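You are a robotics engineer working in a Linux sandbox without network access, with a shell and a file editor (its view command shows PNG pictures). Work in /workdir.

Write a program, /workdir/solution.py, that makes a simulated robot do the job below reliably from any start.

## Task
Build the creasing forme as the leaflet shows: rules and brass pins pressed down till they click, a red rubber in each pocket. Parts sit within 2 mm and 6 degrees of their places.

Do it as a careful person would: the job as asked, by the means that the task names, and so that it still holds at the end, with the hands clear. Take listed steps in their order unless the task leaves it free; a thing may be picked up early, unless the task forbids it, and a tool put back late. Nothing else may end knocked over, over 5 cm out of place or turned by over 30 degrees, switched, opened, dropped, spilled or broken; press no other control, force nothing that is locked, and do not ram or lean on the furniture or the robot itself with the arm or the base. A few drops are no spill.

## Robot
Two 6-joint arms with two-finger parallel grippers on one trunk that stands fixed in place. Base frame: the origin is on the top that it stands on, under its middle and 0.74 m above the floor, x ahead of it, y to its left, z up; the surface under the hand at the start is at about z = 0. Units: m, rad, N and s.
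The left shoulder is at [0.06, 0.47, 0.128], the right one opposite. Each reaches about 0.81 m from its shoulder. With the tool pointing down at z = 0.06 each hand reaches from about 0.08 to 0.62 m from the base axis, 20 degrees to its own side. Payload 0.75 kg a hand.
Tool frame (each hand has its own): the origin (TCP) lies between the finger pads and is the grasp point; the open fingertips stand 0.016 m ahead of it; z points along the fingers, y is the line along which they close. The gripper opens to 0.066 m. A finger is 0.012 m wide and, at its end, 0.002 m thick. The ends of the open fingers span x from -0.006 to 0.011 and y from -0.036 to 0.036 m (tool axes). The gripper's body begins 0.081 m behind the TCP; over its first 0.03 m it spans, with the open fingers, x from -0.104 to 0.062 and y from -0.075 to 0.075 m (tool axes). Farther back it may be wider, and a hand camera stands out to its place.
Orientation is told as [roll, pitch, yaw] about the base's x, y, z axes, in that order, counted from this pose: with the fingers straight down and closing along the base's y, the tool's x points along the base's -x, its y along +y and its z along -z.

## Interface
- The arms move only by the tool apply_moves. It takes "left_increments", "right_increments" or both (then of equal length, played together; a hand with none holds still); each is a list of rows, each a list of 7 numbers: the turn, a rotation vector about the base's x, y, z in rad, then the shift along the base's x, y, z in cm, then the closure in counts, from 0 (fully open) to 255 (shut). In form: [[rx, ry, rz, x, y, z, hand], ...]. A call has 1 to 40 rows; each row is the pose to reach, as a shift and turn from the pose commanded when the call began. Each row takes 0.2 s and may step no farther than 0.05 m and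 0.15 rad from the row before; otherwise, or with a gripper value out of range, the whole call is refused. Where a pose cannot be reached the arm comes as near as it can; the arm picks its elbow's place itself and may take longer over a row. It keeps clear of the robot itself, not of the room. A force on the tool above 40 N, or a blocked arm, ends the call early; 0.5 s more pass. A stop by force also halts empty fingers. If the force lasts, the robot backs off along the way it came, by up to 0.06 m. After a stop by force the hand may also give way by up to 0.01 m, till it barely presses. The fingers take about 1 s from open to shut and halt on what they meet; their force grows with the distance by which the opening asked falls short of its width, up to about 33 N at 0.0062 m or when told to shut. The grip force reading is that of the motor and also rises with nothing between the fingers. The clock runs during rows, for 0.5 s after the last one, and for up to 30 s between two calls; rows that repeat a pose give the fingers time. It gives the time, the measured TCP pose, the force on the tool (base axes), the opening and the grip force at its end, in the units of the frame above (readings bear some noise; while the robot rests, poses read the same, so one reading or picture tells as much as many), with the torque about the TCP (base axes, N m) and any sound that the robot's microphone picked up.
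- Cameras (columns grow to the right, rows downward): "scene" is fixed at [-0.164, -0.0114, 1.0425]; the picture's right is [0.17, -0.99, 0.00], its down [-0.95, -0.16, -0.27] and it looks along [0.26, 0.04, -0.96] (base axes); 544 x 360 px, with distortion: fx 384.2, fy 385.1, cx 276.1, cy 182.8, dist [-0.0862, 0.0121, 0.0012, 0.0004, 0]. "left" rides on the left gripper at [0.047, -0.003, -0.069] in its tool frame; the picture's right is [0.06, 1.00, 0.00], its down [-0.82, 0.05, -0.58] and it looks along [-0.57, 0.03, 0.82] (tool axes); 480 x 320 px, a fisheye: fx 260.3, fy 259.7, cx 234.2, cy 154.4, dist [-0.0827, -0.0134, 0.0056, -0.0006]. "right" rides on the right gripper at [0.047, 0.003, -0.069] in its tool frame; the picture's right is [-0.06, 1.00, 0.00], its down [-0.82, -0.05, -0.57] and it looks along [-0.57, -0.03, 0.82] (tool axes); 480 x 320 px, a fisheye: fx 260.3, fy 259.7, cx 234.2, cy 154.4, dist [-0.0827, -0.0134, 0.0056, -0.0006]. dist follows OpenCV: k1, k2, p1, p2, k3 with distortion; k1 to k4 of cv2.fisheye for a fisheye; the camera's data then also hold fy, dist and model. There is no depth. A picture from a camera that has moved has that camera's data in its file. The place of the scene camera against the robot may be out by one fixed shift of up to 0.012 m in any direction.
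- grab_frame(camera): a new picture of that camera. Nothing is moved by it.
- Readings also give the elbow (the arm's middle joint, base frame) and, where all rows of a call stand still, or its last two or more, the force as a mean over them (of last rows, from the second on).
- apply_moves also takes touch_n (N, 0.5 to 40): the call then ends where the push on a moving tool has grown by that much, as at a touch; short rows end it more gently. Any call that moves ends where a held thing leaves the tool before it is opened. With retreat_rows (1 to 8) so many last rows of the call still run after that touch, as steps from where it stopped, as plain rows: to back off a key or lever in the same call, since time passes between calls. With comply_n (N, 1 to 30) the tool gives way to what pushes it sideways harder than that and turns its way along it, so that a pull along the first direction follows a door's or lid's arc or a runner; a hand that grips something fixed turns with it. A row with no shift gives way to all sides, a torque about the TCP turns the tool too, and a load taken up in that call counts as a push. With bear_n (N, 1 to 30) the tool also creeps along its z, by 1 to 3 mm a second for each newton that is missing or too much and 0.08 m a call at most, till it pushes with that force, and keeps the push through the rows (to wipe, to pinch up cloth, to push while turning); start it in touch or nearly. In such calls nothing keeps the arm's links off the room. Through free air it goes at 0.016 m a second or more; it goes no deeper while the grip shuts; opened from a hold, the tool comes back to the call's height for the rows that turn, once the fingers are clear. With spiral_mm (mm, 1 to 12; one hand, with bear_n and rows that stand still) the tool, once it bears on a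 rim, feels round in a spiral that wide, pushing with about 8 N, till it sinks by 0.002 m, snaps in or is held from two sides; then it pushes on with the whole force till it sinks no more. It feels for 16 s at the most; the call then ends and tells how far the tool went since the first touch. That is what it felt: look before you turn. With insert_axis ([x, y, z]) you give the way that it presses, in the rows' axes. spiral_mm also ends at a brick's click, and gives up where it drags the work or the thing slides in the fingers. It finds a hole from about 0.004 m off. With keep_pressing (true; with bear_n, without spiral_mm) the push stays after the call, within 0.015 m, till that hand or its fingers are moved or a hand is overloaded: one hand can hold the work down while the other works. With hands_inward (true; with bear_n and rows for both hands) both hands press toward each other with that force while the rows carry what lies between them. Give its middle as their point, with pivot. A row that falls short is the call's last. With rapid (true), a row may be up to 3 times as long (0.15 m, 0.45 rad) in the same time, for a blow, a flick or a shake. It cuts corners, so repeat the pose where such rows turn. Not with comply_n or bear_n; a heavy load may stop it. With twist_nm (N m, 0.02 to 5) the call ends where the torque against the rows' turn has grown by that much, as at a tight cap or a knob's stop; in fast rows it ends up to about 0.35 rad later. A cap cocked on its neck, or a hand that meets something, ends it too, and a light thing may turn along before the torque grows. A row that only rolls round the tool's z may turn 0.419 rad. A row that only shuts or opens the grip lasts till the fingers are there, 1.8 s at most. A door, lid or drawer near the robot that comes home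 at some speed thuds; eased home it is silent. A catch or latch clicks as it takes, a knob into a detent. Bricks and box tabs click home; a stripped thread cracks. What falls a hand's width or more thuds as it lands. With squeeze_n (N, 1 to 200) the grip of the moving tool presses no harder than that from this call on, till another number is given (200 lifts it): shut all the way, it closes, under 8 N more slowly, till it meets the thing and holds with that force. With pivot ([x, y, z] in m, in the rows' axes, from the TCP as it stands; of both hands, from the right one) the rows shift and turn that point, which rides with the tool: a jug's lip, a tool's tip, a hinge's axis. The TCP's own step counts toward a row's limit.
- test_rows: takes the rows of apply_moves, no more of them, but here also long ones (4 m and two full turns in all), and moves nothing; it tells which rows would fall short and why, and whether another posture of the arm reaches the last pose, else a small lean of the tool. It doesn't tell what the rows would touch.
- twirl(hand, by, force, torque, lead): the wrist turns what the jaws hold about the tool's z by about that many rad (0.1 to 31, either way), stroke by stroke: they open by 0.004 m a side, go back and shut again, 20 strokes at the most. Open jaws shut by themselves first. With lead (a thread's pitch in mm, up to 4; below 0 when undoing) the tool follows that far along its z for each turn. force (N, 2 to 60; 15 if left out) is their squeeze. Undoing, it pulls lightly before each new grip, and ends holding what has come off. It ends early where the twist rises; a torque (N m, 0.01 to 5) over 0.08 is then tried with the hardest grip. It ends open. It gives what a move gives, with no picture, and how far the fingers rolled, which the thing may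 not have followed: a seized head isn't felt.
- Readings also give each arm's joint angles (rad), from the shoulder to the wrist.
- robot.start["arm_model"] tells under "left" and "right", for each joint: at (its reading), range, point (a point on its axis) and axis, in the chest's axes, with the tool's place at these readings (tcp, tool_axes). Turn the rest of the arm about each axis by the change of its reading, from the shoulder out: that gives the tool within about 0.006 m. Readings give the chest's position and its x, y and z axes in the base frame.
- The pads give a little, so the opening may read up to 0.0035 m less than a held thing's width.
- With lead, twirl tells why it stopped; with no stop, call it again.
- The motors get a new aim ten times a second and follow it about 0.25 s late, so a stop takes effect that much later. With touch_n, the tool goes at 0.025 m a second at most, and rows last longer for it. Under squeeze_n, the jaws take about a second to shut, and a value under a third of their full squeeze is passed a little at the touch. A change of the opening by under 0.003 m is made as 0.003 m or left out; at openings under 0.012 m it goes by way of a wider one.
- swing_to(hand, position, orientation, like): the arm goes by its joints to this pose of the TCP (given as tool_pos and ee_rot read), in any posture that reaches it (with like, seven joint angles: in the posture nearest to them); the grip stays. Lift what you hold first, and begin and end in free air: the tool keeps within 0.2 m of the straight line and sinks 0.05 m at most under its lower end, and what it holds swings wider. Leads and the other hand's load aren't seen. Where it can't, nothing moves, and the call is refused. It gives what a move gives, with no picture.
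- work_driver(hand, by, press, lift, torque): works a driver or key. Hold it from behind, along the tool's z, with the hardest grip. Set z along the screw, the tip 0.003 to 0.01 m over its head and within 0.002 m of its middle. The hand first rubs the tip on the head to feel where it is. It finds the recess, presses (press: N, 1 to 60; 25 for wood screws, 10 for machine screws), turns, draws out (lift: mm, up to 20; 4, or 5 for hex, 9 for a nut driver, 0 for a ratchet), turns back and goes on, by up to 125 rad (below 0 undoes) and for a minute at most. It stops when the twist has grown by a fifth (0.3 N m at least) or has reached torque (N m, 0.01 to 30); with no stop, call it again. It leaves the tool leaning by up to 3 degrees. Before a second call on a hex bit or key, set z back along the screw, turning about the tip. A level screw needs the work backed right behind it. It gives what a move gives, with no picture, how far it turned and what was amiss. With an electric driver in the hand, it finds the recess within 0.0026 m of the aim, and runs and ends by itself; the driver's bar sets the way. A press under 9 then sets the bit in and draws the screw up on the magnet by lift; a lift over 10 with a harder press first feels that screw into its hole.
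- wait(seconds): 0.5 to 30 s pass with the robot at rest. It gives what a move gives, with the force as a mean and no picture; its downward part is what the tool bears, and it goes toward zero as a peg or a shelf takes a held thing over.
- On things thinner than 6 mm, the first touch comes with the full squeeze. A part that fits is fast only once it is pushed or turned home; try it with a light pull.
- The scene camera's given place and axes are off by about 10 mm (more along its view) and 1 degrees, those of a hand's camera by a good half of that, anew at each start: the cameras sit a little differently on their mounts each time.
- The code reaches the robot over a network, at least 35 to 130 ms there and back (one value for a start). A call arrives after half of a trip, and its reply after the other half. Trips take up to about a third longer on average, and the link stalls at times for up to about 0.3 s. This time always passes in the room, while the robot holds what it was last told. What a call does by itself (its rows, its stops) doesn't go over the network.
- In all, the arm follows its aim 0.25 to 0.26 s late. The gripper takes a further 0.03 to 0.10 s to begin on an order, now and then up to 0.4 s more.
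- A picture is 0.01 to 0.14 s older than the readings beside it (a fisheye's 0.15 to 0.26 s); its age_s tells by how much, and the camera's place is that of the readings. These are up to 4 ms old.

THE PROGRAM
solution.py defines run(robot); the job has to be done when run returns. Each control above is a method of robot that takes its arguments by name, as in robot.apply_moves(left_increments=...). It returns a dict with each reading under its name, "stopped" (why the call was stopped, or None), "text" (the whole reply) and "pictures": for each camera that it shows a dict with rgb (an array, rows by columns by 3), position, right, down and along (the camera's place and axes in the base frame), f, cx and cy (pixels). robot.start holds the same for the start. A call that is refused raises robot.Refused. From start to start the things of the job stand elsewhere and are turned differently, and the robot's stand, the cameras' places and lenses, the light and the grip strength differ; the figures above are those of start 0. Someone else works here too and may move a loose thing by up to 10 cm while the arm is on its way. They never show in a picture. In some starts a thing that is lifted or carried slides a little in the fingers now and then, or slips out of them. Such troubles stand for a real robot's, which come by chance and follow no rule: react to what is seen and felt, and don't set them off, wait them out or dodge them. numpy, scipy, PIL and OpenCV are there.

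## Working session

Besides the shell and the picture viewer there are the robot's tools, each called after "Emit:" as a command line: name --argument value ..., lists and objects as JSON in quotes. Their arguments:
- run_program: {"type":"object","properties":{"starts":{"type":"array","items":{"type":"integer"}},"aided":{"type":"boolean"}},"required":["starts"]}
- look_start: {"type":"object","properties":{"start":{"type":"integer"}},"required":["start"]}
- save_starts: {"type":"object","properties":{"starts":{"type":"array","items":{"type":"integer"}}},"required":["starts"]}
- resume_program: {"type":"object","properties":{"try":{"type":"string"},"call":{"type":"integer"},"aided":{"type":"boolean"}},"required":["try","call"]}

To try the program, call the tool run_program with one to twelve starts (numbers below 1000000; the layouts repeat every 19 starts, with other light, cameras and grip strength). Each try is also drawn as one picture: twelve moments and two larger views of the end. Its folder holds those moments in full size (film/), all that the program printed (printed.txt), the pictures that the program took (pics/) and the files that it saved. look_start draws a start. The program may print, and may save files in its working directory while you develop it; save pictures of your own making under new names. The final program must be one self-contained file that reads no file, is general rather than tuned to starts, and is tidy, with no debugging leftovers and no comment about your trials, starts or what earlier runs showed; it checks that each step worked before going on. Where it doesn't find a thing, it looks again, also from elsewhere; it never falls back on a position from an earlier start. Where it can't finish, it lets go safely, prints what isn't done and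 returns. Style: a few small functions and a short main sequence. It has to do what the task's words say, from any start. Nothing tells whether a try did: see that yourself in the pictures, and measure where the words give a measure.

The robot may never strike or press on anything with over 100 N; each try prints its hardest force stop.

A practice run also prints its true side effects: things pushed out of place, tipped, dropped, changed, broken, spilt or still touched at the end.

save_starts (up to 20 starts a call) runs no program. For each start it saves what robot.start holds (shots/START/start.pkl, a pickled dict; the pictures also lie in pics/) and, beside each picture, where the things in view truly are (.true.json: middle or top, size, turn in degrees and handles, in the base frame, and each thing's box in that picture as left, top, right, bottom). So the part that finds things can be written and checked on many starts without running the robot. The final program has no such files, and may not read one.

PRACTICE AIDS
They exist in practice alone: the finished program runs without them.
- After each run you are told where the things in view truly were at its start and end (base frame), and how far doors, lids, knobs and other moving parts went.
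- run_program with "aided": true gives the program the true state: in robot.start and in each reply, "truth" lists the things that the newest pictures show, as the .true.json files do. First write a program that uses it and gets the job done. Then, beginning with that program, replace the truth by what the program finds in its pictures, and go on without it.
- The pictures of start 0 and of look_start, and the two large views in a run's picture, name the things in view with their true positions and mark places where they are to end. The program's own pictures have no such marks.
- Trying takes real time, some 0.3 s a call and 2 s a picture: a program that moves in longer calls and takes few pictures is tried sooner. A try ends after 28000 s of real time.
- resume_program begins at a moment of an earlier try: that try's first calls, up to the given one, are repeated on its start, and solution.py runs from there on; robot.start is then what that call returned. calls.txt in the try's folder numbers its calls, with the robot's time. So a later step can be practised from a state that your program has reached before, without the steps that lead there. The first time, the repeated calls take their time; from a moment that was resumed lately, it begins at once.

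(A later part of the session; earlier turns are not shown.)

Emit:
run_program --starts '[3,13,14,16,2,12,18,6]' --aided true

```text
start 3: the program ran to its end; ended at 1752 s after 1686 calls; force stops 1, the hardest at 46 N; side effects: none; picture: runs/031_start3/film.png
truly, at the start (base frame, m): ejection rubber middle [0.346, 0.154, 0.009], turned 109.0 degrees; ejection rubber middle [0.243, 0.319, 0.009], turned 96.0 degrees; ejection rubber middle [0.293, 0.278, 0.009], turned 122.0 degrees; ejection rubber middle [0.185, 0.473, 0.009], turned 59.0 degrees; long creasing rule middle [0.105, -0.283, 0.022], turned 58.0 degrees; long creasing rule middle [0.125, -0.252, 0.022], turned 58.0 degrees; long creasing rule middle [0.144, -0.222, 0.022], turned 58.0 degrees; long creasing rule middle [0.163, -0.192, 0.022], turned 58.0 degrees; medium creasing rule middle [0.095, 0.236, 0.022], turned 85.0 degrees; medium creasing rule middle [0.059, 0.239, 0.022], turned 85.0 degrees; medium creasing rule middle [0.023, 0.243, 0.022], turned 85.0 degrees; medium creasing rule middle [-0.013, 0.246, 0.022], turned 85.0 degrees; short creasing rule middle [0.101, 0.31, 0.022], turned 85.0 degrees; short creasing rule middle [0.066, 0.313, 0.022], turned 85.0 degrees; short creasing rule middle [0.03, 0.316, 0.022], turned 85.0 degrees; short creasing rule middle [-0.006, 0.32, 0.022], turned 85.0 degrees
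truly, at the end (base frame, m): ejection rubber middle [0.175, 0.12, 0.021], turned 90.0 degrees; ejection rubber middle [0.175, 0.02, 0.021], turned 90.0 degrees; ejection rubber middle [0.175, 0.07, 0.021], turned 90.0 degrees; ejection rubber middle [0.175, -0.03, 0.021], turned 90.0 degrees; long creasing rule middle [0.175, 0.04, 0.017], turned -90.0 degrees; long creasing rule middle [0.175, 0.1, 0.017], turned -90.0 degrees; long creasing rule middle [0.175, 0.0, 0.017], turned -90.0 degrees; long creasing rule middle [0.175, -0.06, 0.017], turned -90.0 degrees; medium creasing rule middle [0.09, -0.03, 0.017], turned 90.0 degrees; medium creasing rule middle [0.128, -0.03, 0.017], turned 90.0 degrees; medium creasing rule middle [0.222, 0.07, 0.017], turned 90.0 degrees; medium creasing rule middle [0.26, 0.07, 0.017], turned 90.0 degrees; short creasing rule middle [0.128, 0.02, 0.017], turned 90.0 degrees; short creasing rule middle [0.128, 0.12, 0.017], turned -90.0 degrees; brass lay pin middle [0.263, -0.045, 0.017], turned 70.0 degrees; brass lay pin middle [0.157, 0.159, 0.016], turned 3.0 degrees

start 13: the program ran to its end; ended at 1152 s after 1101 calls; force stops 0; side effects: none; picture: runs/031_start13/film.png
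truly, at the start (base frame, m): ejection rubber middle [0.317, 0.09, 0.009], turned 63.0 degrees; ejection rubber middle [0.257, 0.16, 0.009], turned 99.0 degrees; ejection rubber middle [0.345, 0.254, 0.009], turned 75.0 degrees; ejection rubber middle [0.274, 0.218, 0.009], turned 123.0 degrees; long creasing rule middle [0.199, -0.356, 0.022], turned 59.0 degrees; long creasing rule middle [0.218, -0.325, 0.022], turned 59.0 degrees; long creasing rule middle [0.236, -0.294, 0.022], turned 59.0 degrees; long creasing rule middle [0.255, -0.263, 0.022], turned 59.0 degrees; medium creasing rule middle [0.16, 0.164, 0.022], turned 97.0 degrees; medium creasing rule middle [0.124, 0.16, 0.022], turned 97.0 degrees; medium creasing rule middle [0.088, 0.156, 0.022], turned 97.0 degrees; medium creasing rule middle [0.053, 0.151, 0.022], turned 97.0 degrees; short creasing rule middle [0.151, 0.238, 0.022], turned 97.0 degrees; short creasing rule middle [0.115, 0.234, 0.022], turned 97.0 degrees; short creasing rule middle [0.079, 0.229, 0.022], turned 97.0 degrees; short creasing rule middle [0.044, 0.225, 0.022], turned 97.0 degrees
truly, at the end (base frame, m): ejection rubber middle [0.175, 0.02, 0.021], turned 90.0 degrees; ejection rubber middle [0.175, -0.03, 0.021], turned 90.0 degrees; ejection rubber middle [0.175, -0.08, 0.021], turned 90.0 degrees; ejection rubber middle [0.175, -0.13, 0.021], turned 90.0 degrees; long creasing rule middle [0.175, 0.0, 0.017], turned 90.0 degrees; long creasing rule middle [0.175, -0.06, 0.017], turned 90.0 degrees; long creasing rule middle [0.175, -0.1, 0.017], turned 90.0 degrees; long creasing rule middle [0.175, -0.16, 0.017], turned 90.0 degrees; medium creasing rule middle [0.222, -0.03, 0.017], turned 90.0 degrees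; medium creasing rule middle [0.26, -0.03, 0.017], turned 90.0 degrees; medium creasing rule middle [0.128, -0.13, 0.017], turned 90.0 degrees; short creasing rule middle [0.222, 0.02, 0.017], turned 90.0 degrees; short creasing rule middle [0.128, -0.08, 0.017], turned 90.0 degrees; short creasing rule middle [0.222, -0.08, 0.017], turned 90.0 degrees; short creasing rule middle [0.128, 0.02, 0.017], turned 90.0 degrees; brass lay pin middle [0.263, -0.145, 0.017], turned 89.0 degrees

start 14: the program ran to its end; ended at 2825 s after 3152 calls; force stops 0; side effects: none; picture: runs/031_start14/film.png
truly, at the start (base frame, m): ejection rubber middle [0.335, 0.089, 0.009], turned 85.0 degrees; ejection rubber middle [0.34, 0.205, 0.009], turned 66.0 degrees; ejection rubber middle [0.356, 0.281, 0.009], turned 132.0 degrees; ejection rubber middle [0.283, 0.215, 0.009], turned 59.0 degrees; long creasing rule middle [0.256, -0.403, 0.022], turned 87.0 degrees; long creasing rule middle [0.258, -0.367, 0.022], turned 87.0 degrees; long creasing rule middle [0.26, -0.331, 0.022], turned 87.0 degrees; long creasing rule middle [0.262, -0.295, 0.022], turned 87.0 degrees; medium creasing rule middle [0.185, 0.166, 0.022], turned 69.0 degrees; medium creasing rule middle [0.151, 0.179, 0.022], turned 69.0 degrees; medium creasing rule middle [0.117, 0.192, 0.022], turned 69.0 degrees; medium creasing rule middle [0.084, 0.204, 0.022], turned 69.0 degrees; short creasing rule middle [0.211, 0.236, 0.022], turned 69.0 degrees; short creasing rule middle [0.177, 0.248, 0.022], turned 69.0 degrees; short creasing rule middle [0.143, 0.261, 0.022], turned 69.0 degrees; short creasing rule middle [0.11, 0.274, 0.022], turned 69.0 degrees
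truly, at the end (base frame, m): ejection rubber middle [0.175, 0.02, 0.021], turned 90.0 degrees; ejection rubber middle [0.175, -0.03, 0.021], turned 90.0 degrees; ejection rubber middle [0.175, -0.13, 0.021], turned 90.0 degrees; ejection rubber middle [0.175, -0.08, 0.021], turned 90.0 degrees; long creasing rule middle [0.175, 0.0, 0.017], turned 90.0 degrees; long creasing rule middle [0.175, -0.06, 0.017], turned 90.0 degrees; long creasing rule middle [0.175, -0.1, 0.017], turned 90.0 degrees; long creasing rule middle [0.175, -0.16, 0.017], turned 90.0 degrees; medium creasing rule middle [0.082, -0.089, 0.018], turned 3.0 degrees; medium creasing rule middle [0.151, 0.181, 0.022], turned 70.0 degrees; medium creasing rule middle [0.09, -0.131, 0.023], turned 90.0 degrees; medium creasing rule middle [0.084, 0.206, 0.022], turned 70.0 degrees; short creasing rule middle [0.128, 0.02, 0.017], turned 90.0 degrees; short creasing rule middle [0.128, -0.08, 0.017], turned 90.0 degrees; short creasing rule middle [0.222, -0.08, 0.017], turned 90.0 degrees; brass lay pin middle [0.157, 0.059, 0.017], turned 142.0 degrees

start 16: the program ran to its end; ended at 1569 s after 1539 calls; force stops 0; side effects: none; picture: runs/031_start16/film.png
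truly, at the start (base frame, m): ejection rubber middle [0.025, -0.092, 0.009], turned -86.0 degrees; ejection rubber middle [0.144, -0.305, 0.009], turned -129.0 degrees; ejection rubber middle [0.069, -0.227, 0.009], turned -96.0 degrees; ejection rubber middle [0.016, -0.252, 0.009], turned -101.0 degrees; long creasing rule middle [0.261, 0.37, 0.022], turned -54.0 degrees; long creasing rule middle [0.282, 0.341, 0.022], turned -54.0 degrees; long creasing rule middle [0.304, 0.312, 0.022], turned -54.0 degrees; long creasing rule middle [0.325, 0.283, 0.022], turned -54.0 degrees; medium creasing rule middle [0.215, -0.224, 0.022], turned -89.0 degrees; medium creasing rule middle [0.251, -0.224, 0.022], turned -89.0 degrees; medium creasing rule middle [0.287, -0.223, 0.022], turned -89.0 degrees; medium creasing rule middle [0.323, -0.223, 0.022], turned -89.0 degrees; short creasing rule middle [0.216, -0.298, 0.022], turned -89.0 degrees; short creasing rule middle [0.252, -0.298, 0.022], turned -89.0 degrees; short creasing rule middle [0.288, -0.297, 0.022], turned -89.0 degrees; short creasing rule middle [0.324, -0.297, 0.022], turned -89.0 degrees
truly, at the end (base frame, m): ejection rubber middle [0.175, 0.03, 0.021], turned 90.0 degrees; ejection rubber middle [0.175, 0.08, 0.021], turned 90.0 degrees; ejection rubber middle [0.175, -0.02, 0.021], turned 90.0 degrees; ejection rubber middle [0.175, -0.07, 0.021], turned 90.0 degrees; long creasing rule middle [0.175, -0.05, 0.017], turned -90.0 degrees; long creasing rule middle [0.175, 0.01, 0.017], turned -90.0 degrees; long creasing rule middle [0.175, 0.05, 0.017], turned -90.0 degrees; long creasing rule middle [0.175, 0.11, 0.017], turned 90.0 degrees; medium creasing rule middle [0.26,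 0.08, 0.017], turned -90.0 degrees; medium creasing rule middle [0.09, -0.02, 0.017], turned -90.0 degrees; medium creasing rule middle [0.222, 0.08, 0.017], turned -90.0 degrees; medium creasing rule middle [0.128, -0.02, 0.017], turned -90.0 degrees; short creasing rule middle [0.222, -0.07, 0.017], turned -90.0 degrees; short creasing rule middle [0.128, 0.03, 0.017], turned -90.0 degrees; short creasing rule middle [0.128, -0.07, 0.017], turned 90.0 degrees; brass lay pin middle [0.198, -0.173, 0.005], turned 83.0 degrees

start 2: the program ran to its end; ended at 1634 s after 1460 calls; force stops 1, the hardest at 40 N; side effects: none; picture: runs/031_start2/film.png
truly, at the start (base frame, m): ejection rubber middle [0.091, -0.15, 0.009], turned -55.0 degrees; ejection rubber middle [0.017, -0.121, 0.009], turned -69.0 degrees; ejection rubber middle [0.017, -0.198, 0.009], turned -85.0 degrees; ejection rubber middle [0.09, -0.276, 0.009], turned -62.0 degrees; long creasing rule middle [0.169, 0.337, 0.022], turned -65.0 degrees; long creasing rule middle [0.184, 0.305, 0.022], turned -65.0 degrees; long creasing rule middle [0.199, 0.272, 0.022], turned -65.0 degrees; long creasing rule middle [0.214, 0.239, 0.022], turned -65.0 degrees; medium creasing rule middle [0.15, -0.26, 0.022], turned -79.0 degrees; medium creasing rule middle [0.186, -0.253, 0.022], turned -79.0 degrees; medium creasing rule middle [0.221, -0.246, 0.022], turned -79.0 degrees; medium creasing rule middle [0.256, -0.239, 0.022], turned -79.0 degrees; short creasing rule middle [0.165, -0.332, 0.022], turned -79.0 degrees; short creasing rule middle [0.2, -0.325, 0.022], turned -79.0 degrees; short creasing rule middle [0.236, -0.318, 0.022], turned -79.0 degrees;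 short creasing rule middle [0.271, -0.311, 0.022], turned -79.0 degrees
truly, at the end (base frame, m): ejection rubber middle [0.175, 0.08, 0.021], turned -89.0 degrees; ejection rubber middle [0.175, 0.03, 0.021], turned -90.0 degrees; ejection rubber middle [0.175, -0.07, 0.021], turned 90.0 degrees; ejection rubber middle [0.175, -0.02, 0.021], turned -90.0 degrees; long creasing rule middle [0.175, -0.05, 0.017], turned -90.0 degrees; long creasing rule middle [0.175, 0.01, 0.017], turned -90.0 degrees; long creasing rule middle [0.175, 0.05, 0.017], turned -90.0 degrees; long creasing rule middle [0.175, 0.11, 0.017], turned -90.0 degrees; medium creasing rule middle [0.26, 0.08, 0.017], turned -90.0 degrees; medium creasing rule middle [0.09, -0.02, 0.017], turned -90.0 degrees; medium creasing rule middle [0.222, 0.08, 0.017], turned -90.0 degrees; medium creasing rule middle [0.128, -0.02, 0.017], turned -90.0 degrees; short creasing rule middle [0.128, 0.03, 0.017], turned -90.0 degrees; short creasing rule middle [0.222, -0.07, 0.017], turned -90.0 degrees; short creasing rule middle [0.222, 0.03, 0.017], turned -90.0 degrees; short creasing rule middle [0.128, -0.07, 0.017], turned -90.0 degrees

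start 12: the program ran to its end; ended at 1276 s after 1295 calls; force stops 0; side effects: none; picture: runs/031_start12/film.png
truly, at the start (base frame, m): ejection rubber middle [0.163, 0.119, 0.009], turned 95.0 degrees; ejection rubber middle [0.346, 0.098, 0.009], turned 52.0 degrees; ejection rubber middle [0.252, 0.139, 0.009], turned 140.0 degrees; ejection rubber middle [0.318, 0.321, 0.009], turned 100.0 degrees; long creasing rule middle [0.206, -0.371, 0.022], turned 98.0 degrees; long creasing rule middle [0.201, -0.335, 0.022], turned 98.0 degrees; long creasing rule middle [0.196, -0.3, 0.022], turned 98.0 degrees; long creasing rule middle [0.191, -0.264, 0.022], turned 98.0 degrees; medium creasing rule middle [0.194, 0.255, 0.022], turned 108.0 degrees; medium creasing rule middle [0.16, 0.244, 0.022], turned 108.0 degrees; medium creasing rule middle [0.126, 0.233, 0.022], turned 108.0 degrees; medium creasing rule middle [0.091, 0.222, 0.022], turned 108.0 degrees; short creasing rule middle [0.172, 0.326, 0.022], turned 108.0 degrees; short creasing rule middle [0.138, 0.315, 0.022], turned 108.0 degrees; short creasing rule middle [0.103, 0.304, 0.022], turned 108.0 degrees; brass lay pin middle [0.281, -0.351, 0.022], turned 98.0 degrees
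truly, at the end (base frame, m): ejection rubber middle [0.175, -0.08, 0.021], turned 90.0 degrees; ejection rubber middle [0.175, 0.02, 0.021], turned 90.0 degrees; ejection rubber middle [0.175, -0.03, 0.021], turned -90.0 degrees; ejection rubber middle [0.175, -0.13, 0.021], turned 90.0 degrees; long creasing rule middle [0.175, -0.16, 0.017], turned 90.0 degrees; long creasing rule middle [0.175, 0.0, 0.017], turned 90.0 degrees; long creasing rule middle [0.175, -0.06, 0.017], turned 90.0 degrees; long creasing rule middle [0.175, -0.1, 0.017], turned 90.0 degrees; medium creasing rule middle [0.128, -0.13, 0.017], turned 90.0 degrees; medium creasing rule middle [0.222, -0.03, 0.017], turned 90.0 degrees; medium creasing rule middle [0.26, -0.03, 0.017], turned 90.0 degrees; medium creasing rule middle [0.09, -0.13, 0.017], turned 90.0 degrees; short creasing rule middle [0.222, -0.08, 0.017], turned 90.0 degrees; short creasing rule middle [0.222, 0.02, 0.017], turned 90.0 degrees; brass lay pin middle [0.263, 0.04, 0.017], turned 135.0 degrees; brass lay pin middle [0.263, -0.145, 0.017], turned 110.0 degrees

start 18: the program ran to its end; ended at 1299 s after 1179 calls; force stops 0; side effects: none; picture: runs/031_start18/film.png
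truly, at the start (base frame, m): ejection rubber middle [0.016, -0.107, 0.009], turned -78.0 degrees; ejection rubber middle [0.135, -0.275, 0.009], turned -93.0 degrees; ejection rubber middle [0.132, -0.324, 0.009], turned -87.0 degrees; ejection rubber middle [0.091, -0.267, 0.009], turned -89.0 degrees; long creasing rule middle [0.15, 0.318, 0.022], turned -95.0 degrees; long creasing rule middle [0.147, 0.282, 0.022], turned -95.0 degrees; long creasing rule middle [0.143, 0.247, 0.022], turned -95.0 degrees; long creasing rule middle [0.14, 0.211, 0.022], turned -95.0 degrees; medium creasing rule middle [0.208, -0.27, 0.022], turned -86.0 degrees; medium creasing rule middle [0.244, -0.268, 0.022], turned -86.0 degrees; medium creasing rule middle [0.28, -0.265, 0.022], turned -86.0 degrees; medium creasing rule middle [0.316, -0.262, 0.022], turned -86.0 degrees; short creasing rule middle [0.214, -0.344, 0.022], turned -86.0 degrees; short creasing rule middle [0.249, -0.342, 0.022], turned -86.0 degrees; short creasing rule middle [0.285, -0.339, 0.022], turned -86.0 degrees; short creasing rule middle [0.321, -0.336, 0.022], turned -86.0 degrees
truly, at the end (base frame, m): ejection rubber middle [0.175, -0.07, 0.021], turned -90.0 degrees; ejection rubber middle [0.175, 0.03, 0.021], turned -90.0 degrees; ejection rubber middle [0.175, 0.08, 0.021], turned 89.0 degrees; ejection rubber middle [0.175, -0.02, 0.021], turned -90.0 degrees; long creasing rule middle [0.175, 0.11, 0.017], turned -90.0 degrees; long creasing rule middle [0.175, -0.05, 0.017], turned -90.0 degrees; long creasing rule middle [0.175, 0.01, 0.017], turned -90.0 degrees; long creasing rule middle [0.175, 0.05, 0.017], turned -90.0 degrees; medium creasing rule middle [0.09, -0.02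, 0.017], turned -90.0 degrees; medium creasing rule middle [0.26, 0.08, 0.017], turned -90.0 degrees; medium creasing rule middle [0.222, 0.08, 0.017], turned -90.0 degrees; medium creasing rule middle [0.128, -0.02, 0.017], turned 90.0 degrees; short creasing rule middle [0.222, 0.03, 0.017], turned -90.0 degrees; short creasing rule middle [0.128, -0.07, 0.017], turned -90.0 degrees; short creasing rule middle [0.222, -0.07, 0.017], turned -90.0 degrees; brass lay pin middle [0.087, 0.095, 0.017], turned -96.0 degrees

start 6: the program ran to its end; ended at 1248 s after 1181 calls; force stops 0; side effects: none; picture: runs/031_start6/film.png
truly, at the start (base frame, m): ejection rubber middle [0.067, -0.202, 0.009], turned -47.0 degrees; ejection rubber middle [0.097, -0.158, 0.009], turned -113.0 degrees; ejection rubber middle [0.008, -0.242, 0.009], turned -37.0 degrees; ejection rubber middle [0.093, -0.26, 0.009], turned -103.0 degrees; long creasing rule middle [0.222, 0.39, 0.022], turned -76.0 degrees; long creasing rule middle [0.231, 0.355, 0.022], turned -76.0 degrees; long creasing rule middle [0.239, 0.32, 0.022], turned -76.0 degrees; long creasing rule middle [0.248, 0.285, 0.022], turned -76.0 degrees; medium creasing rule middle [0.211, -0.226, 0.022], turned -105.0 degrees; medium creasing rule middle [0.245, -0.235, 0.022], turned -105.0 degrees; medium creasing rule middle [0.28, -0.245, 0.022], turned -105.0 degrees; medium creasing rule middle [0.315, -0.254, 0.022], turned -105.0 degrees; short creasing rule middle [0.191, -0.298, 0.022], turned -105.0 degrees; short creasing rule middle [0.226, -0.307, 0.022], turned -105.0 degrees; short creasing rule middle [0.261, -0.316, 0.022], turned -105.0 degrees; short creasing rule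 middle [0.296, -0.326, 0.022], turned -105.0 degrees
truly, at the end (base frame, m): ejection rubber middle [0.175, 0.03, 0.021], turned -90.0 degrees; ejection rubber middle [0.175, 0.08, 0.021], turned -90.0 degrees; ejection rubber middle [0.175, -0.07, 0.021], turned -90.0 degrees; ejection rubber middle [0.175, -0.02, 0.021], turned 90.0 degrees; long creasing rule middle [0.175, -0.05, 0.017], turned -90.0 degrees; long creasing rule middle [0.175, 0.01, 0.017], turned -90.0 degrees; long creasing rule middle [0.175, 0.05, 0.017], turned -90.0 degrees; long creasing rule middle [0.175, 0.11, 0.017], turned -90.0 degrees; medium creasing rule middle [0.09, -0.02, 0.017], turned -90.0 degrees; medium creasing rule middle [0.26, 0.08, 0.017], turned -90.0 degrees; medium creasing rule middle [0.222, 0.08, 0.017], turned -90.0 degrees; medium creasing rule middle [0.128, -0.02, 0.017], turned 90.0 degrees; short creasing rule middle [0.128, -0.07, 0.017], turned -90.0 degrees; short creasing rule middle [0.222, -0.07, 0.017], turned -90.0 degrees; short creasing rule middle [0.128, 0.03, 0.017], turned -90.0 degrees; short creasing rule middle [0.222, 0.03, 0.017], turned -90.0 degrees
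```

```bash
cd /workdir; python3 dev/ent.py 031; for d in runs/031*; do echo "$d $(grep '^END' $d/out.txt | cut -d']' -f1)] troubles $(grep -c ^TROUBLE $d/out.txt) gaveup $(grep -c 'GAVE UP' $d/out.txt) home $(grep -c '^  home' $d/out.txt)"; done; for s in 3 2 16; do grep -h "^TROUBLE\|GAVE\|^LOST" runs/031_start$s/out.txt | cut -c1-150 | uniq -c | head -8; done
```

```text
('brass pin', 'even') {'OK': 2, 'nosink': 1}
('brass pin', 'first') {'OK': 17, 'nosink': 3, 'slid': 2, 'nopush': 2}
('brass pin', 'odd') {'OK': 5, 'other': 1, 'nopush': 2}
('long rule', 'even') {'OK': 2}
('long rule', 'first') {'OK': 27, 'slid': 3, 'nosink': 3}
('long rule', 'odd') {'OK': 4, 'nosink': 1, 'slid': 1}
('medium rule', 'even') {'nosink': 9, 'slid': 5, 'nopush': 1, 'OK': 5}
('medium rule', 'first') {'OK': 39, 'slid': 7, 'nosink': 7, 'other': 1}
('medium rule', 'odd') {'slid': 19, 'nosink': 6, 'OK': 2}
('rubber', 'first') {'OK': 29, 'nopush': 1, 'slid': 1}
('rubber', 'odd') {'OK': 3}
('short rule', 'even') {'slid': 1, 'OK': 6}
('short rule', 'first') {'nosink': 8, 'slid': 1, 'OK': 24}
('short rule', 'odd') {'nosink': 3, 'OK': 3, 'slid': 4}
runs/031_start12 END [] troubles 0 gaveup 0 home 4
runs/031_start13 END [] troubles 3 gaveup 0 home 5
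runs/031_start14 END ['medium rule', 'medium rule', 'medium rule', 'medium rule'] troubles 2 gaveup 9 home 13
runs/031_start16 END ['brass pin', 'brass pin'] troubles 14 gaveup 0 home 7
runs/031_start18 END [] troubles 0 gaveup 0 home 4
runs/031_start2 END ['brass pin'] troubles 13 gaveup 0 home 8
runs/031_start3 END [] troubles 1 gaveup 1 home 7
runs/031_start6 END [] troubles 0 gaveup 0 home 4
      1 LOST? 0.0  (array([ 0.08, -0.03,  0.08]), [([0.09, -0.03, 0.02], 90.0, 3, [0.007, 0.033]), ([0.06, 0.24, 0.022], 85.0, 0, [0.01, 0.033]), ([0.024, 0.2
      1 TROUBLE stopped in row 3 (left hand): the held thing left the tool; the commanded pose is now the measured one
      1   GAVE UP at [-70.  47.]
      1 LOST? 0.0  (array([ 0.1 , -0.09,  0.05]), [])
      2 TROUBLE the brass pin was not gripped
     11 TROUBLE no brass pin can be brought to its place
      1 LOST? 0.0  (array([ 0.22, -0.11,  0.05]), [([0.087, -0.09, 0.017], -134.0, 1, [0.005, 0.028]), ([0.209, -0.107, 0.022], -22.0, 90, [0.015, 0.029])])
      2 TROUBLE the brass pin was not gripped
      1 LOST? 0.0  (array([ 0.22, -0.11,  0.05]), [([0.196, -0.119, 0.022], -61.0, 90, [0.015, 0.029])])
      2 TROUBLE the brass pin was not gripped
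     10 TROUBLE no brass pin can be brought to its place
```

```bash
cd /workdir; wc -l src/*; cat src/10_base.py src/20*.py
```

```text
  196 src/10_base.py
  111 src/20_things.py
  198 src/30_arm.py
  228 src/40_find.py
  347 src/50_work.py
  144 src/60_main.py
 1224 total
"""Builds the creasing forme: long, medium and short rules, then rubbers, then brass pins."""
from collections import namedtuple
from contextlib import suppress
from itertools import product

import cv2
import numpy as np
from scipy import ndimage
from scipy.optimize import least_squares
from scipy.spatial.transform import Rotation

MM, DEG = 0.001, np.pi / 180


class Trouble(Exception):
    """A step did not work out."""


# ---------------------------------------------------------------- poses (4 x 4 matrices)

def pose(turn=(0, 0, 0), shift=(0, 0, 0)):
    T = np.eye(4)
    T[:3, :3] = Rotation.from_rotvec(turn).as_matrix()
    T[:3, 3] = shift
    return T


def at(x=0.0, y=0.0, z=0.0, yaw=0.0):
    return pose((0, 0, yaw), (x, y, z))


def from_axes(axes, origin):
    u, _, v = np.linalg.svd(np.array(axes, float).T)
    T = at(*origin)
    T[:3, :3] = u @ v
    return T


def inv(T):
    return np.linalg.inv(T)


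def apply(T, points):
    return np.asarray(points) @ T[:3, :3].T + T[:3, 3]


def gap(start, end):
    """The turn and the shift, in the outer frame, that lead from one pose to another."""
    turn = Rotation.from_matrix(end[:3, :3] @ start[:3, :3].T).as_rotvec()
    return np.r_[turn, end[:3, 3] - start[:3, 3]]


def moved(T, step):
    out = pose(step[:3]) @ T
    out[:3, 3] = T[:3, 3] + step[3:]
    return out


def yaw_of(T):
    return np.arctan2(T[1, 0], T[0, 0])


def unit(v):
    return v / (np.linalg.norm(v, axis=-1, keepdims=True) + 1e-12)


DOWN = pose((0, np.pi, 0))


# ---------------------------------------------------------------- pictures

class Picture:
    def __init__(self, data):
        self.rgb = data['rgb']
        self.pose = from_axes([data['right'], data['down'], data['along']], data['position'])
        self.focal = np.array([data['f'], data.get('fy', data['f'])])
        self.centre = np.array([data['cx'], data['cy']])
        self.dist = np.array(data.get('dist', np.zeros(5)), float)
        self.fisheye = data.get('model') == 'fisheye'
        linear = cv2.GaussianBlur((self.rgb.astype(np.float32) / 255) ** 2.2, (0, 0), 0.6)
        self.light = linear[..., 0]
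        self.warmth, self.redness, self.brass = (linear @ np.float32(mix) for mix in ([1, 0, -1], [1, -1.6, 0], [1, 0, -3.5]))
        self.free, self.share = np.ones(self.rgb.shape[:2], np.uint8), 0

    def pixels(self, points):
        """Where points, given in the camera's frame, appear."""
        k = self.dist
        if self.fisheye:
            r = np.hypot(points[..., 0], points[..., 1]) + 1e-12
            t = np.minimum(np.arctan2(r, points[..., 2]), 1.5)
            flat = points[..., :2] * (t * np.polyval([*k[3::-1], 1], t * t) / r)[..., None]
        else:
            x, y = np.moveaxis(points[..., :2] / np.maximum(points[..., 2:], 1e-3), -1, 0)
            r2 = np.minimum(x * x + y * y, 2)
            gain = np.polyval([k[4], k[1], k[0], 1], r2)
            flat = np.stack([x * gain + 2 * k[2] * x * y + k[3] * (r2 + 2 * x * x),
                             y * gain + 2 * k[3] * x * y + k[2] * (r2 + 2 * y * y)], -1)
        return flat * self.focal + self.centre

    def ground(self, pixel, height):
        """The point at this height that a pixel shows."""
        ray = np.r_[(pixel - self.centre) / self.focal, 1]
        for _ in range(30):
            ray[:2] += (pixel - self.pixels(ray)) / self.focal
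        ray = self.pose[:3, :3] @ ray
        return self.pose[:3, 3] + ray * (height - self.pose[2, 3]) / min(ray[2], -1e-3)

    def sample(self, image, pixels, outside=0.0):
        return ndimage.map_coordinates(image, [pixels[..., 1], pixels[..., 0]], order=1, cval=outside)

    def hide(self, pixels, margin=4):
        outline = [np.int32(np.clip(pixels, -2000, 2000))]
        cv2.fillPoly(self.free, outline, 0)
        cv2.polylines(self.free, outline, True, 0, 2 * margin)


# ---------------------------------------------------------------- fitting edge models
# An edge model is an array of samples: a point, the edge's direction, and the way to its brighter side.

def edge(a, b, brighter, step=3 * MM, trim=1 * MM):
    a, b = np.array(a, float), np.array(b, float)
    length = np.linalg.norm(b - a)
    count = max(1, int((length - 2 * trim) / step))
    along = trim + (np.arange(count) + 0.5) / count * (length - 2 * trim)
    return np.array([[a + unit(b - a) * s, unit(b - a), brighter] for s in along])


def rectangle(T, length, width, sign=1, step=3 * MM):
    """The rim of a dark patch in the plane z = 0 of T, or with sign -1 of a bright one."""
    corners = apply(T, np.array([[1, -1, 0], [1, 1, 0], [-1, 1, 0], [-1, -1, 0]]) * [length / 2, width / 2, 0])
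    return np.vstack([edge(a, b, sign * np.cross(unit(b - a), T[:3, 2]), step)
                      for a, b in zip(corners, np.roll(corners, -1, 0))])


def circle(T, radius, sign=1):
    angles = np.arange(20) * np.pi / 10
    out = np.c_[np.cos(angles), np.sin(angles), 0 * angles] @ T[:3, :3].T
    return np.stack([T[:3, 3] + radius * out, np.cross(T[:3, 2], out), sign * out], 1)


def outline(corners, T):
    """The outline of a bright convex body with these corners, at the pose T in the camera's frame."""
    seen = apply(T, corners)
    hull = corners[cv2.convexHull(np.float32(seen[:, :2] / seen[:, 2:]), returnPoints=False)[:, 0]]
    eye, parts = inv(T)[:3, 3], []
    for a, b in zip(hull, np.roll(hull, -1, 0)):
        across = unit(np.cross(b - a, a - eye))
        parts.append(edge(a, b, across * np.sign(across @ (corners.mean(0) - a)), 1 * MM, 0.1 * np.linalg.norm(b - a)))
    return np.vstack(parts)


def find_edges(pic, image, T, model, reach, contrast=0.012):
    """Searches across each sample for a step up in the image; gives its place, normal, and what was in view and found."""
    points = apply(T, model[:, 0])
    here = pic.pixels(points)
    along, bright = (pic.pixels(points + 1e-4 * model[:, k] @ T[:3, :3].T) - here for k in (1, 2))
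    along = unit(along)
    normal = np.c_[-along[:, 1], along[:, 0]]
    normal *= np.sign((normal * bright).sum(1))[:, None]
    offsets = np.arange(-reach - 1, reach + 1.1, 0.5)
    line = here[:, None] + normal[:, None] * offsets[:, None]
    profile = sum(pic.sample(image, line + k * along[:, None], np.nan) for k in (-1, 0, 1)) / 3
    slope, offsets = np.nan_to_num(profile[:, 2:] - profile[:, :-2]), offsets[1:-1]
    peak = (slope[:, 1:-1] >= slope[:, :-2]) & (slope[:, 1:-1] >= slope[:, 2:])
    best = 1 + np.argmax(peak * slope[:, 1:-1] * np.exp(-0.5 * (offsets[1:-1] / reach) ** 2), 1)
    a, b, c = (slope[np.arange(len(best)), best + k] for k in (-1, 0, 1))
    found = here + normal * (offsets[best] + np.clip(0.25 * (a - c) / (a - 2 * b + c - 1e-9), -0.25, 0.25))[:, None]
    in_view = pic.sample(pic.free, here) > 0
    return found, normal, in_view, in_view & (b >= a) & (b >= c) & (b > contrast) & (pic.sample(pic.free, found) > 0)


Fit = namedtuple('Fit', 'pose hits seen share')


def fit_pose(pic, image, guess, model, doubt, reaches=(8, 5, 3, 2), centre=None):
    """Pose of a model in the camera's frame. The guess is in doubt by these turns and shifts in the frame centre."""
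    T, total = guess, np.zeros(6)
    centre = at(z=0.1) if centre is None else centre
    prior = np.diag(1 / np.array(doubt) ** 2)
    for reach in reaches:
        found, normal, in_view, good = find_edges(pic, image, T, model, reach)
        for _ in range(4):
            points = apply(T, model[:, 0])
            here = pic.pixels(points)
            miss = ((here - found) * normal).sum(1)
            slope = np.stack([((pic.pixels(points + 1e-6 * e) - here) * normal).sum(1) / 1e-6 for e in centre[:3, :3].T], 1)
            J = np.c_[np.cross(apply(inv(centre), points), slope), slope]
            weight = good / (1 + (miss / (0.35 * reach)) ** 2) ** 2 / reach
            step = -np.linalg.solve(J.T @ (J * weight[:, None]) + prior, J.T @ (weight * miss) + prior @ total)
            T, total = centre @ pose(step[:3], step[3:]) @ inv(centre) @ T, total + step
    hits = good & (abs(miss) < 1)
    return Fit(T, hits, in_view.sum(), hits.sum() / max(in_view.sum(), 30))


def doubt_of(turn, shift):
    return np.r_[np.broadcast_to(turn, 3) * DEG, np.broadcast_to(shift, 3) * MM]


# ---------------------------------------------------------------- the things, as the leaflet and the racks have them

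class Kind:
    """A kind of part. Its own frame has the origin in the middle of its top and x along its length."""

    def __init__(self, name, size, proud, grip_depth, squeeze, tilt, channel):
        self.name, self.squeeze, self.tilt, self.channel = name, squeeze, np.array(tilt) * DEG, channel
        self.size, self.proud, self.grip_depth = np.array(size) * MM, proud * MM, grip_depth * MM
        self.corners = np.array([[x, y, z] for x in (-0.5, 0.5) for y in (-0.5, 0.5) for z in (0, -1)]) * self.size


LONG = Kind('long rule', (84, 3, 23), 11, 9, 200, (12, 6), 'warmth')
MEDIUM = Kind('medium rule', (54, 3, 23), 11, 9, 200, (10, 8), 'warmth')
SHORT = Kind('short rule', (34, 3, 23), 11, 9, 200, (10, 10), 'warmth')
RUBBER = Kind('rubber', (28, 16, 18), 13, 8, 20, (14, 8), 'redness')
PIN = Kind('brass pin', (10, 10, 23), 11, 9, 200, (15, 0), 'brass')
RULES = [LONG, MEDIUM, SHORT]
PIN.corners = np.array([[r * np.cos(a), r * np.sin(a), -z] for a in np.arange(24) * np.pi / 12
                        for r, z in ((4.2, 0), (5, 0.8), (5, 22.2), (4.2, 23))]) * MM
BOARD_TOP, RACK_PROUD = 18 * MM, 14.4 * MM


class Seat:
    """A slot, pocket or hole: its middle on the board's top, with x along its length."""

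    def __init__(self, kind, x, y, yaw=0, proud=None, full=False):
        self.kind, self.pose = kind, at(x * MM, y * MM, 0, yaw * DEG)
        self.full, self.fast, self.goal = full, False, self
        self.top = self.pose @ at(z=kind.proud if proud is None else proud)
        outward = 1 if self.pose[:3, 3] @ self.pose[:3, 1] > 0 else -1
        self.beside = self.pose @ {RUBBER: at(x=22 * MM), PIN: at(y=14 * MM)}.get(kind, at(y=8 * MM * outward))


class Board:
    """The forme or a rack. Each arm keeps its own idea of where the board's top lies."""

    def __init__(self, name, size, seats, fixed=False):
        self.name, self.size, self.seats, self.fixed, self.pose = name, np.array(size) * MM, seats, fixed, {}

    def seats_for(self, kind):
        return [seat for seat in self.seats if seat.kind is kind]

    def place_for(self, arm):
        return self.pose.get(arm, next(iter(self.pose.values())))

    def model(self):
        parts = [rectangle(at(), *self.size, sign=-1, step=4 * MM)]
        for seat in self.seats:
            length, width, _ = seat.kind.size
            play = 0.9 * MM if seat.kind is RUBBER else 0.4 * MM
            if seat.full and seat.kind in RULES:
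                parts.append(rectangle(seat.top, length, width - 0.4 * MM))
            elif not seat.full:
                parts.append(circle(seat.pose, width / 2) if seat.kind is PIN else rectangle(seat.pose, length + play, width + play))
        return np.vstack(parts)

    def fit(self, pic, guess, doubt, reaches):
        return fit_pose(pic, pic.warmth, guess, self.model(), doubt, reaches)


class LooseRubber(Board):
    """A rubber that stands on the top: a board with one seat."""

    def __init__(self):
        super().__init__('rubber', (28, 16), [Seat(RUBBER, 0, 0, proud=0, full=True)])

    def fit(self, pic, guess, doubt, reaches):
        return fit_outline(pic, RUBBER, guess, doubt * [0.2, 0.2, 4, 1, 1, 0.3], reaches)


def fit_outline(pic, kind, guess, doubt, reaches):
    for reach in (reaches, reaches[-2:]):
        fit = fit_pose(pic, getattr(pic, kind.channel), guess, outline(kind.corners, guess), doubt, reach, guess)
        guess = fit.pose
    return fit


def make_boards():
    forme = Board('forme', (270, 216),
                  [Seat(LONG, x, 0, 90) for x in (60, 0, -40, -100)]
                  + [Seat(MEDIUM, x, y) for x, y in ((-70, 85), (-70, 47), (30, -85), (30, -47))]
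                  + [Seat(SHORT, x, y) for x in (-20, 80) for y in (47, -47)]
                  + [Seat(RUBBER, x, 0, 90) for x in (-70, -20, 30, 80)]
                  + [Seat(PIN, x, y) for x, y in ((119, 18), (100, -88), (-85, -88))], fixed=True)
    rows = (-54, -18, 18, 54)
    long_rack = Board('rack of long rules', (149, 149), [Seat(LONG, x, 22, 90, RACK_PROUD, True) for x in rows]
                      + [Seat(PIN, x, -54, 0, RACK_PROUD, True) for x in (-45, 0, 45)])
    short_rack = Board('rack of short rules', (149, 149),
                       [Seat(kind, x, y, 0, RACK_PROUD, True) for kind, x in ((MEDIUM, -32), (SHORT, 42)) for y in rows])
    return forme, [long_rack, short_rack]


# Outer, end and inner edge of a finger (tool frame, y from its pad), each with the way off the finger.
FINGER = np.array([[[6.3, 2.2, 15], [11.45, 14.45, -12], [0, 1000, 0]],
                   [[5, -0.2, 16], [-4, -0.1, 16.35], [0, -1000, 0]],
                   [[-5.6, 0.3, 12], [-22.9, 5.15, -35], [0, -1000, 0]]]) * MM
FINGERTIP = 16 * MM
HAND = np.array([[x, y, -81] for x in (-104, 62) for y in (-75, 75)]) * MM


def finger_model(opening):
    return np.vstack([edge((a + [0, opening / 2, 0]) * mirror, (b + [0, opening / 2, 0]) * mirror, off * mirror, 1 * MM, 0)
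                      for mirror in np.array([[1, 1, 1], [1, -1, 1]]) for a, b, off in FINGER])


def finger_outline(opening, side):
    corners = np.array([[16, 90, -26], [16, 25, -25], [6.3, 0, 17], [-5, 0, 17], [-40, 9, -70], [-40, 90, -70]]) * MM
    corners = (corners + [0, opening / 2, 0]) * [1, side, 1]
    return np.vstack([np.linspace(a, b, 8) for a, b in zip(corners, np.roll(corners, -1, 0))])
```

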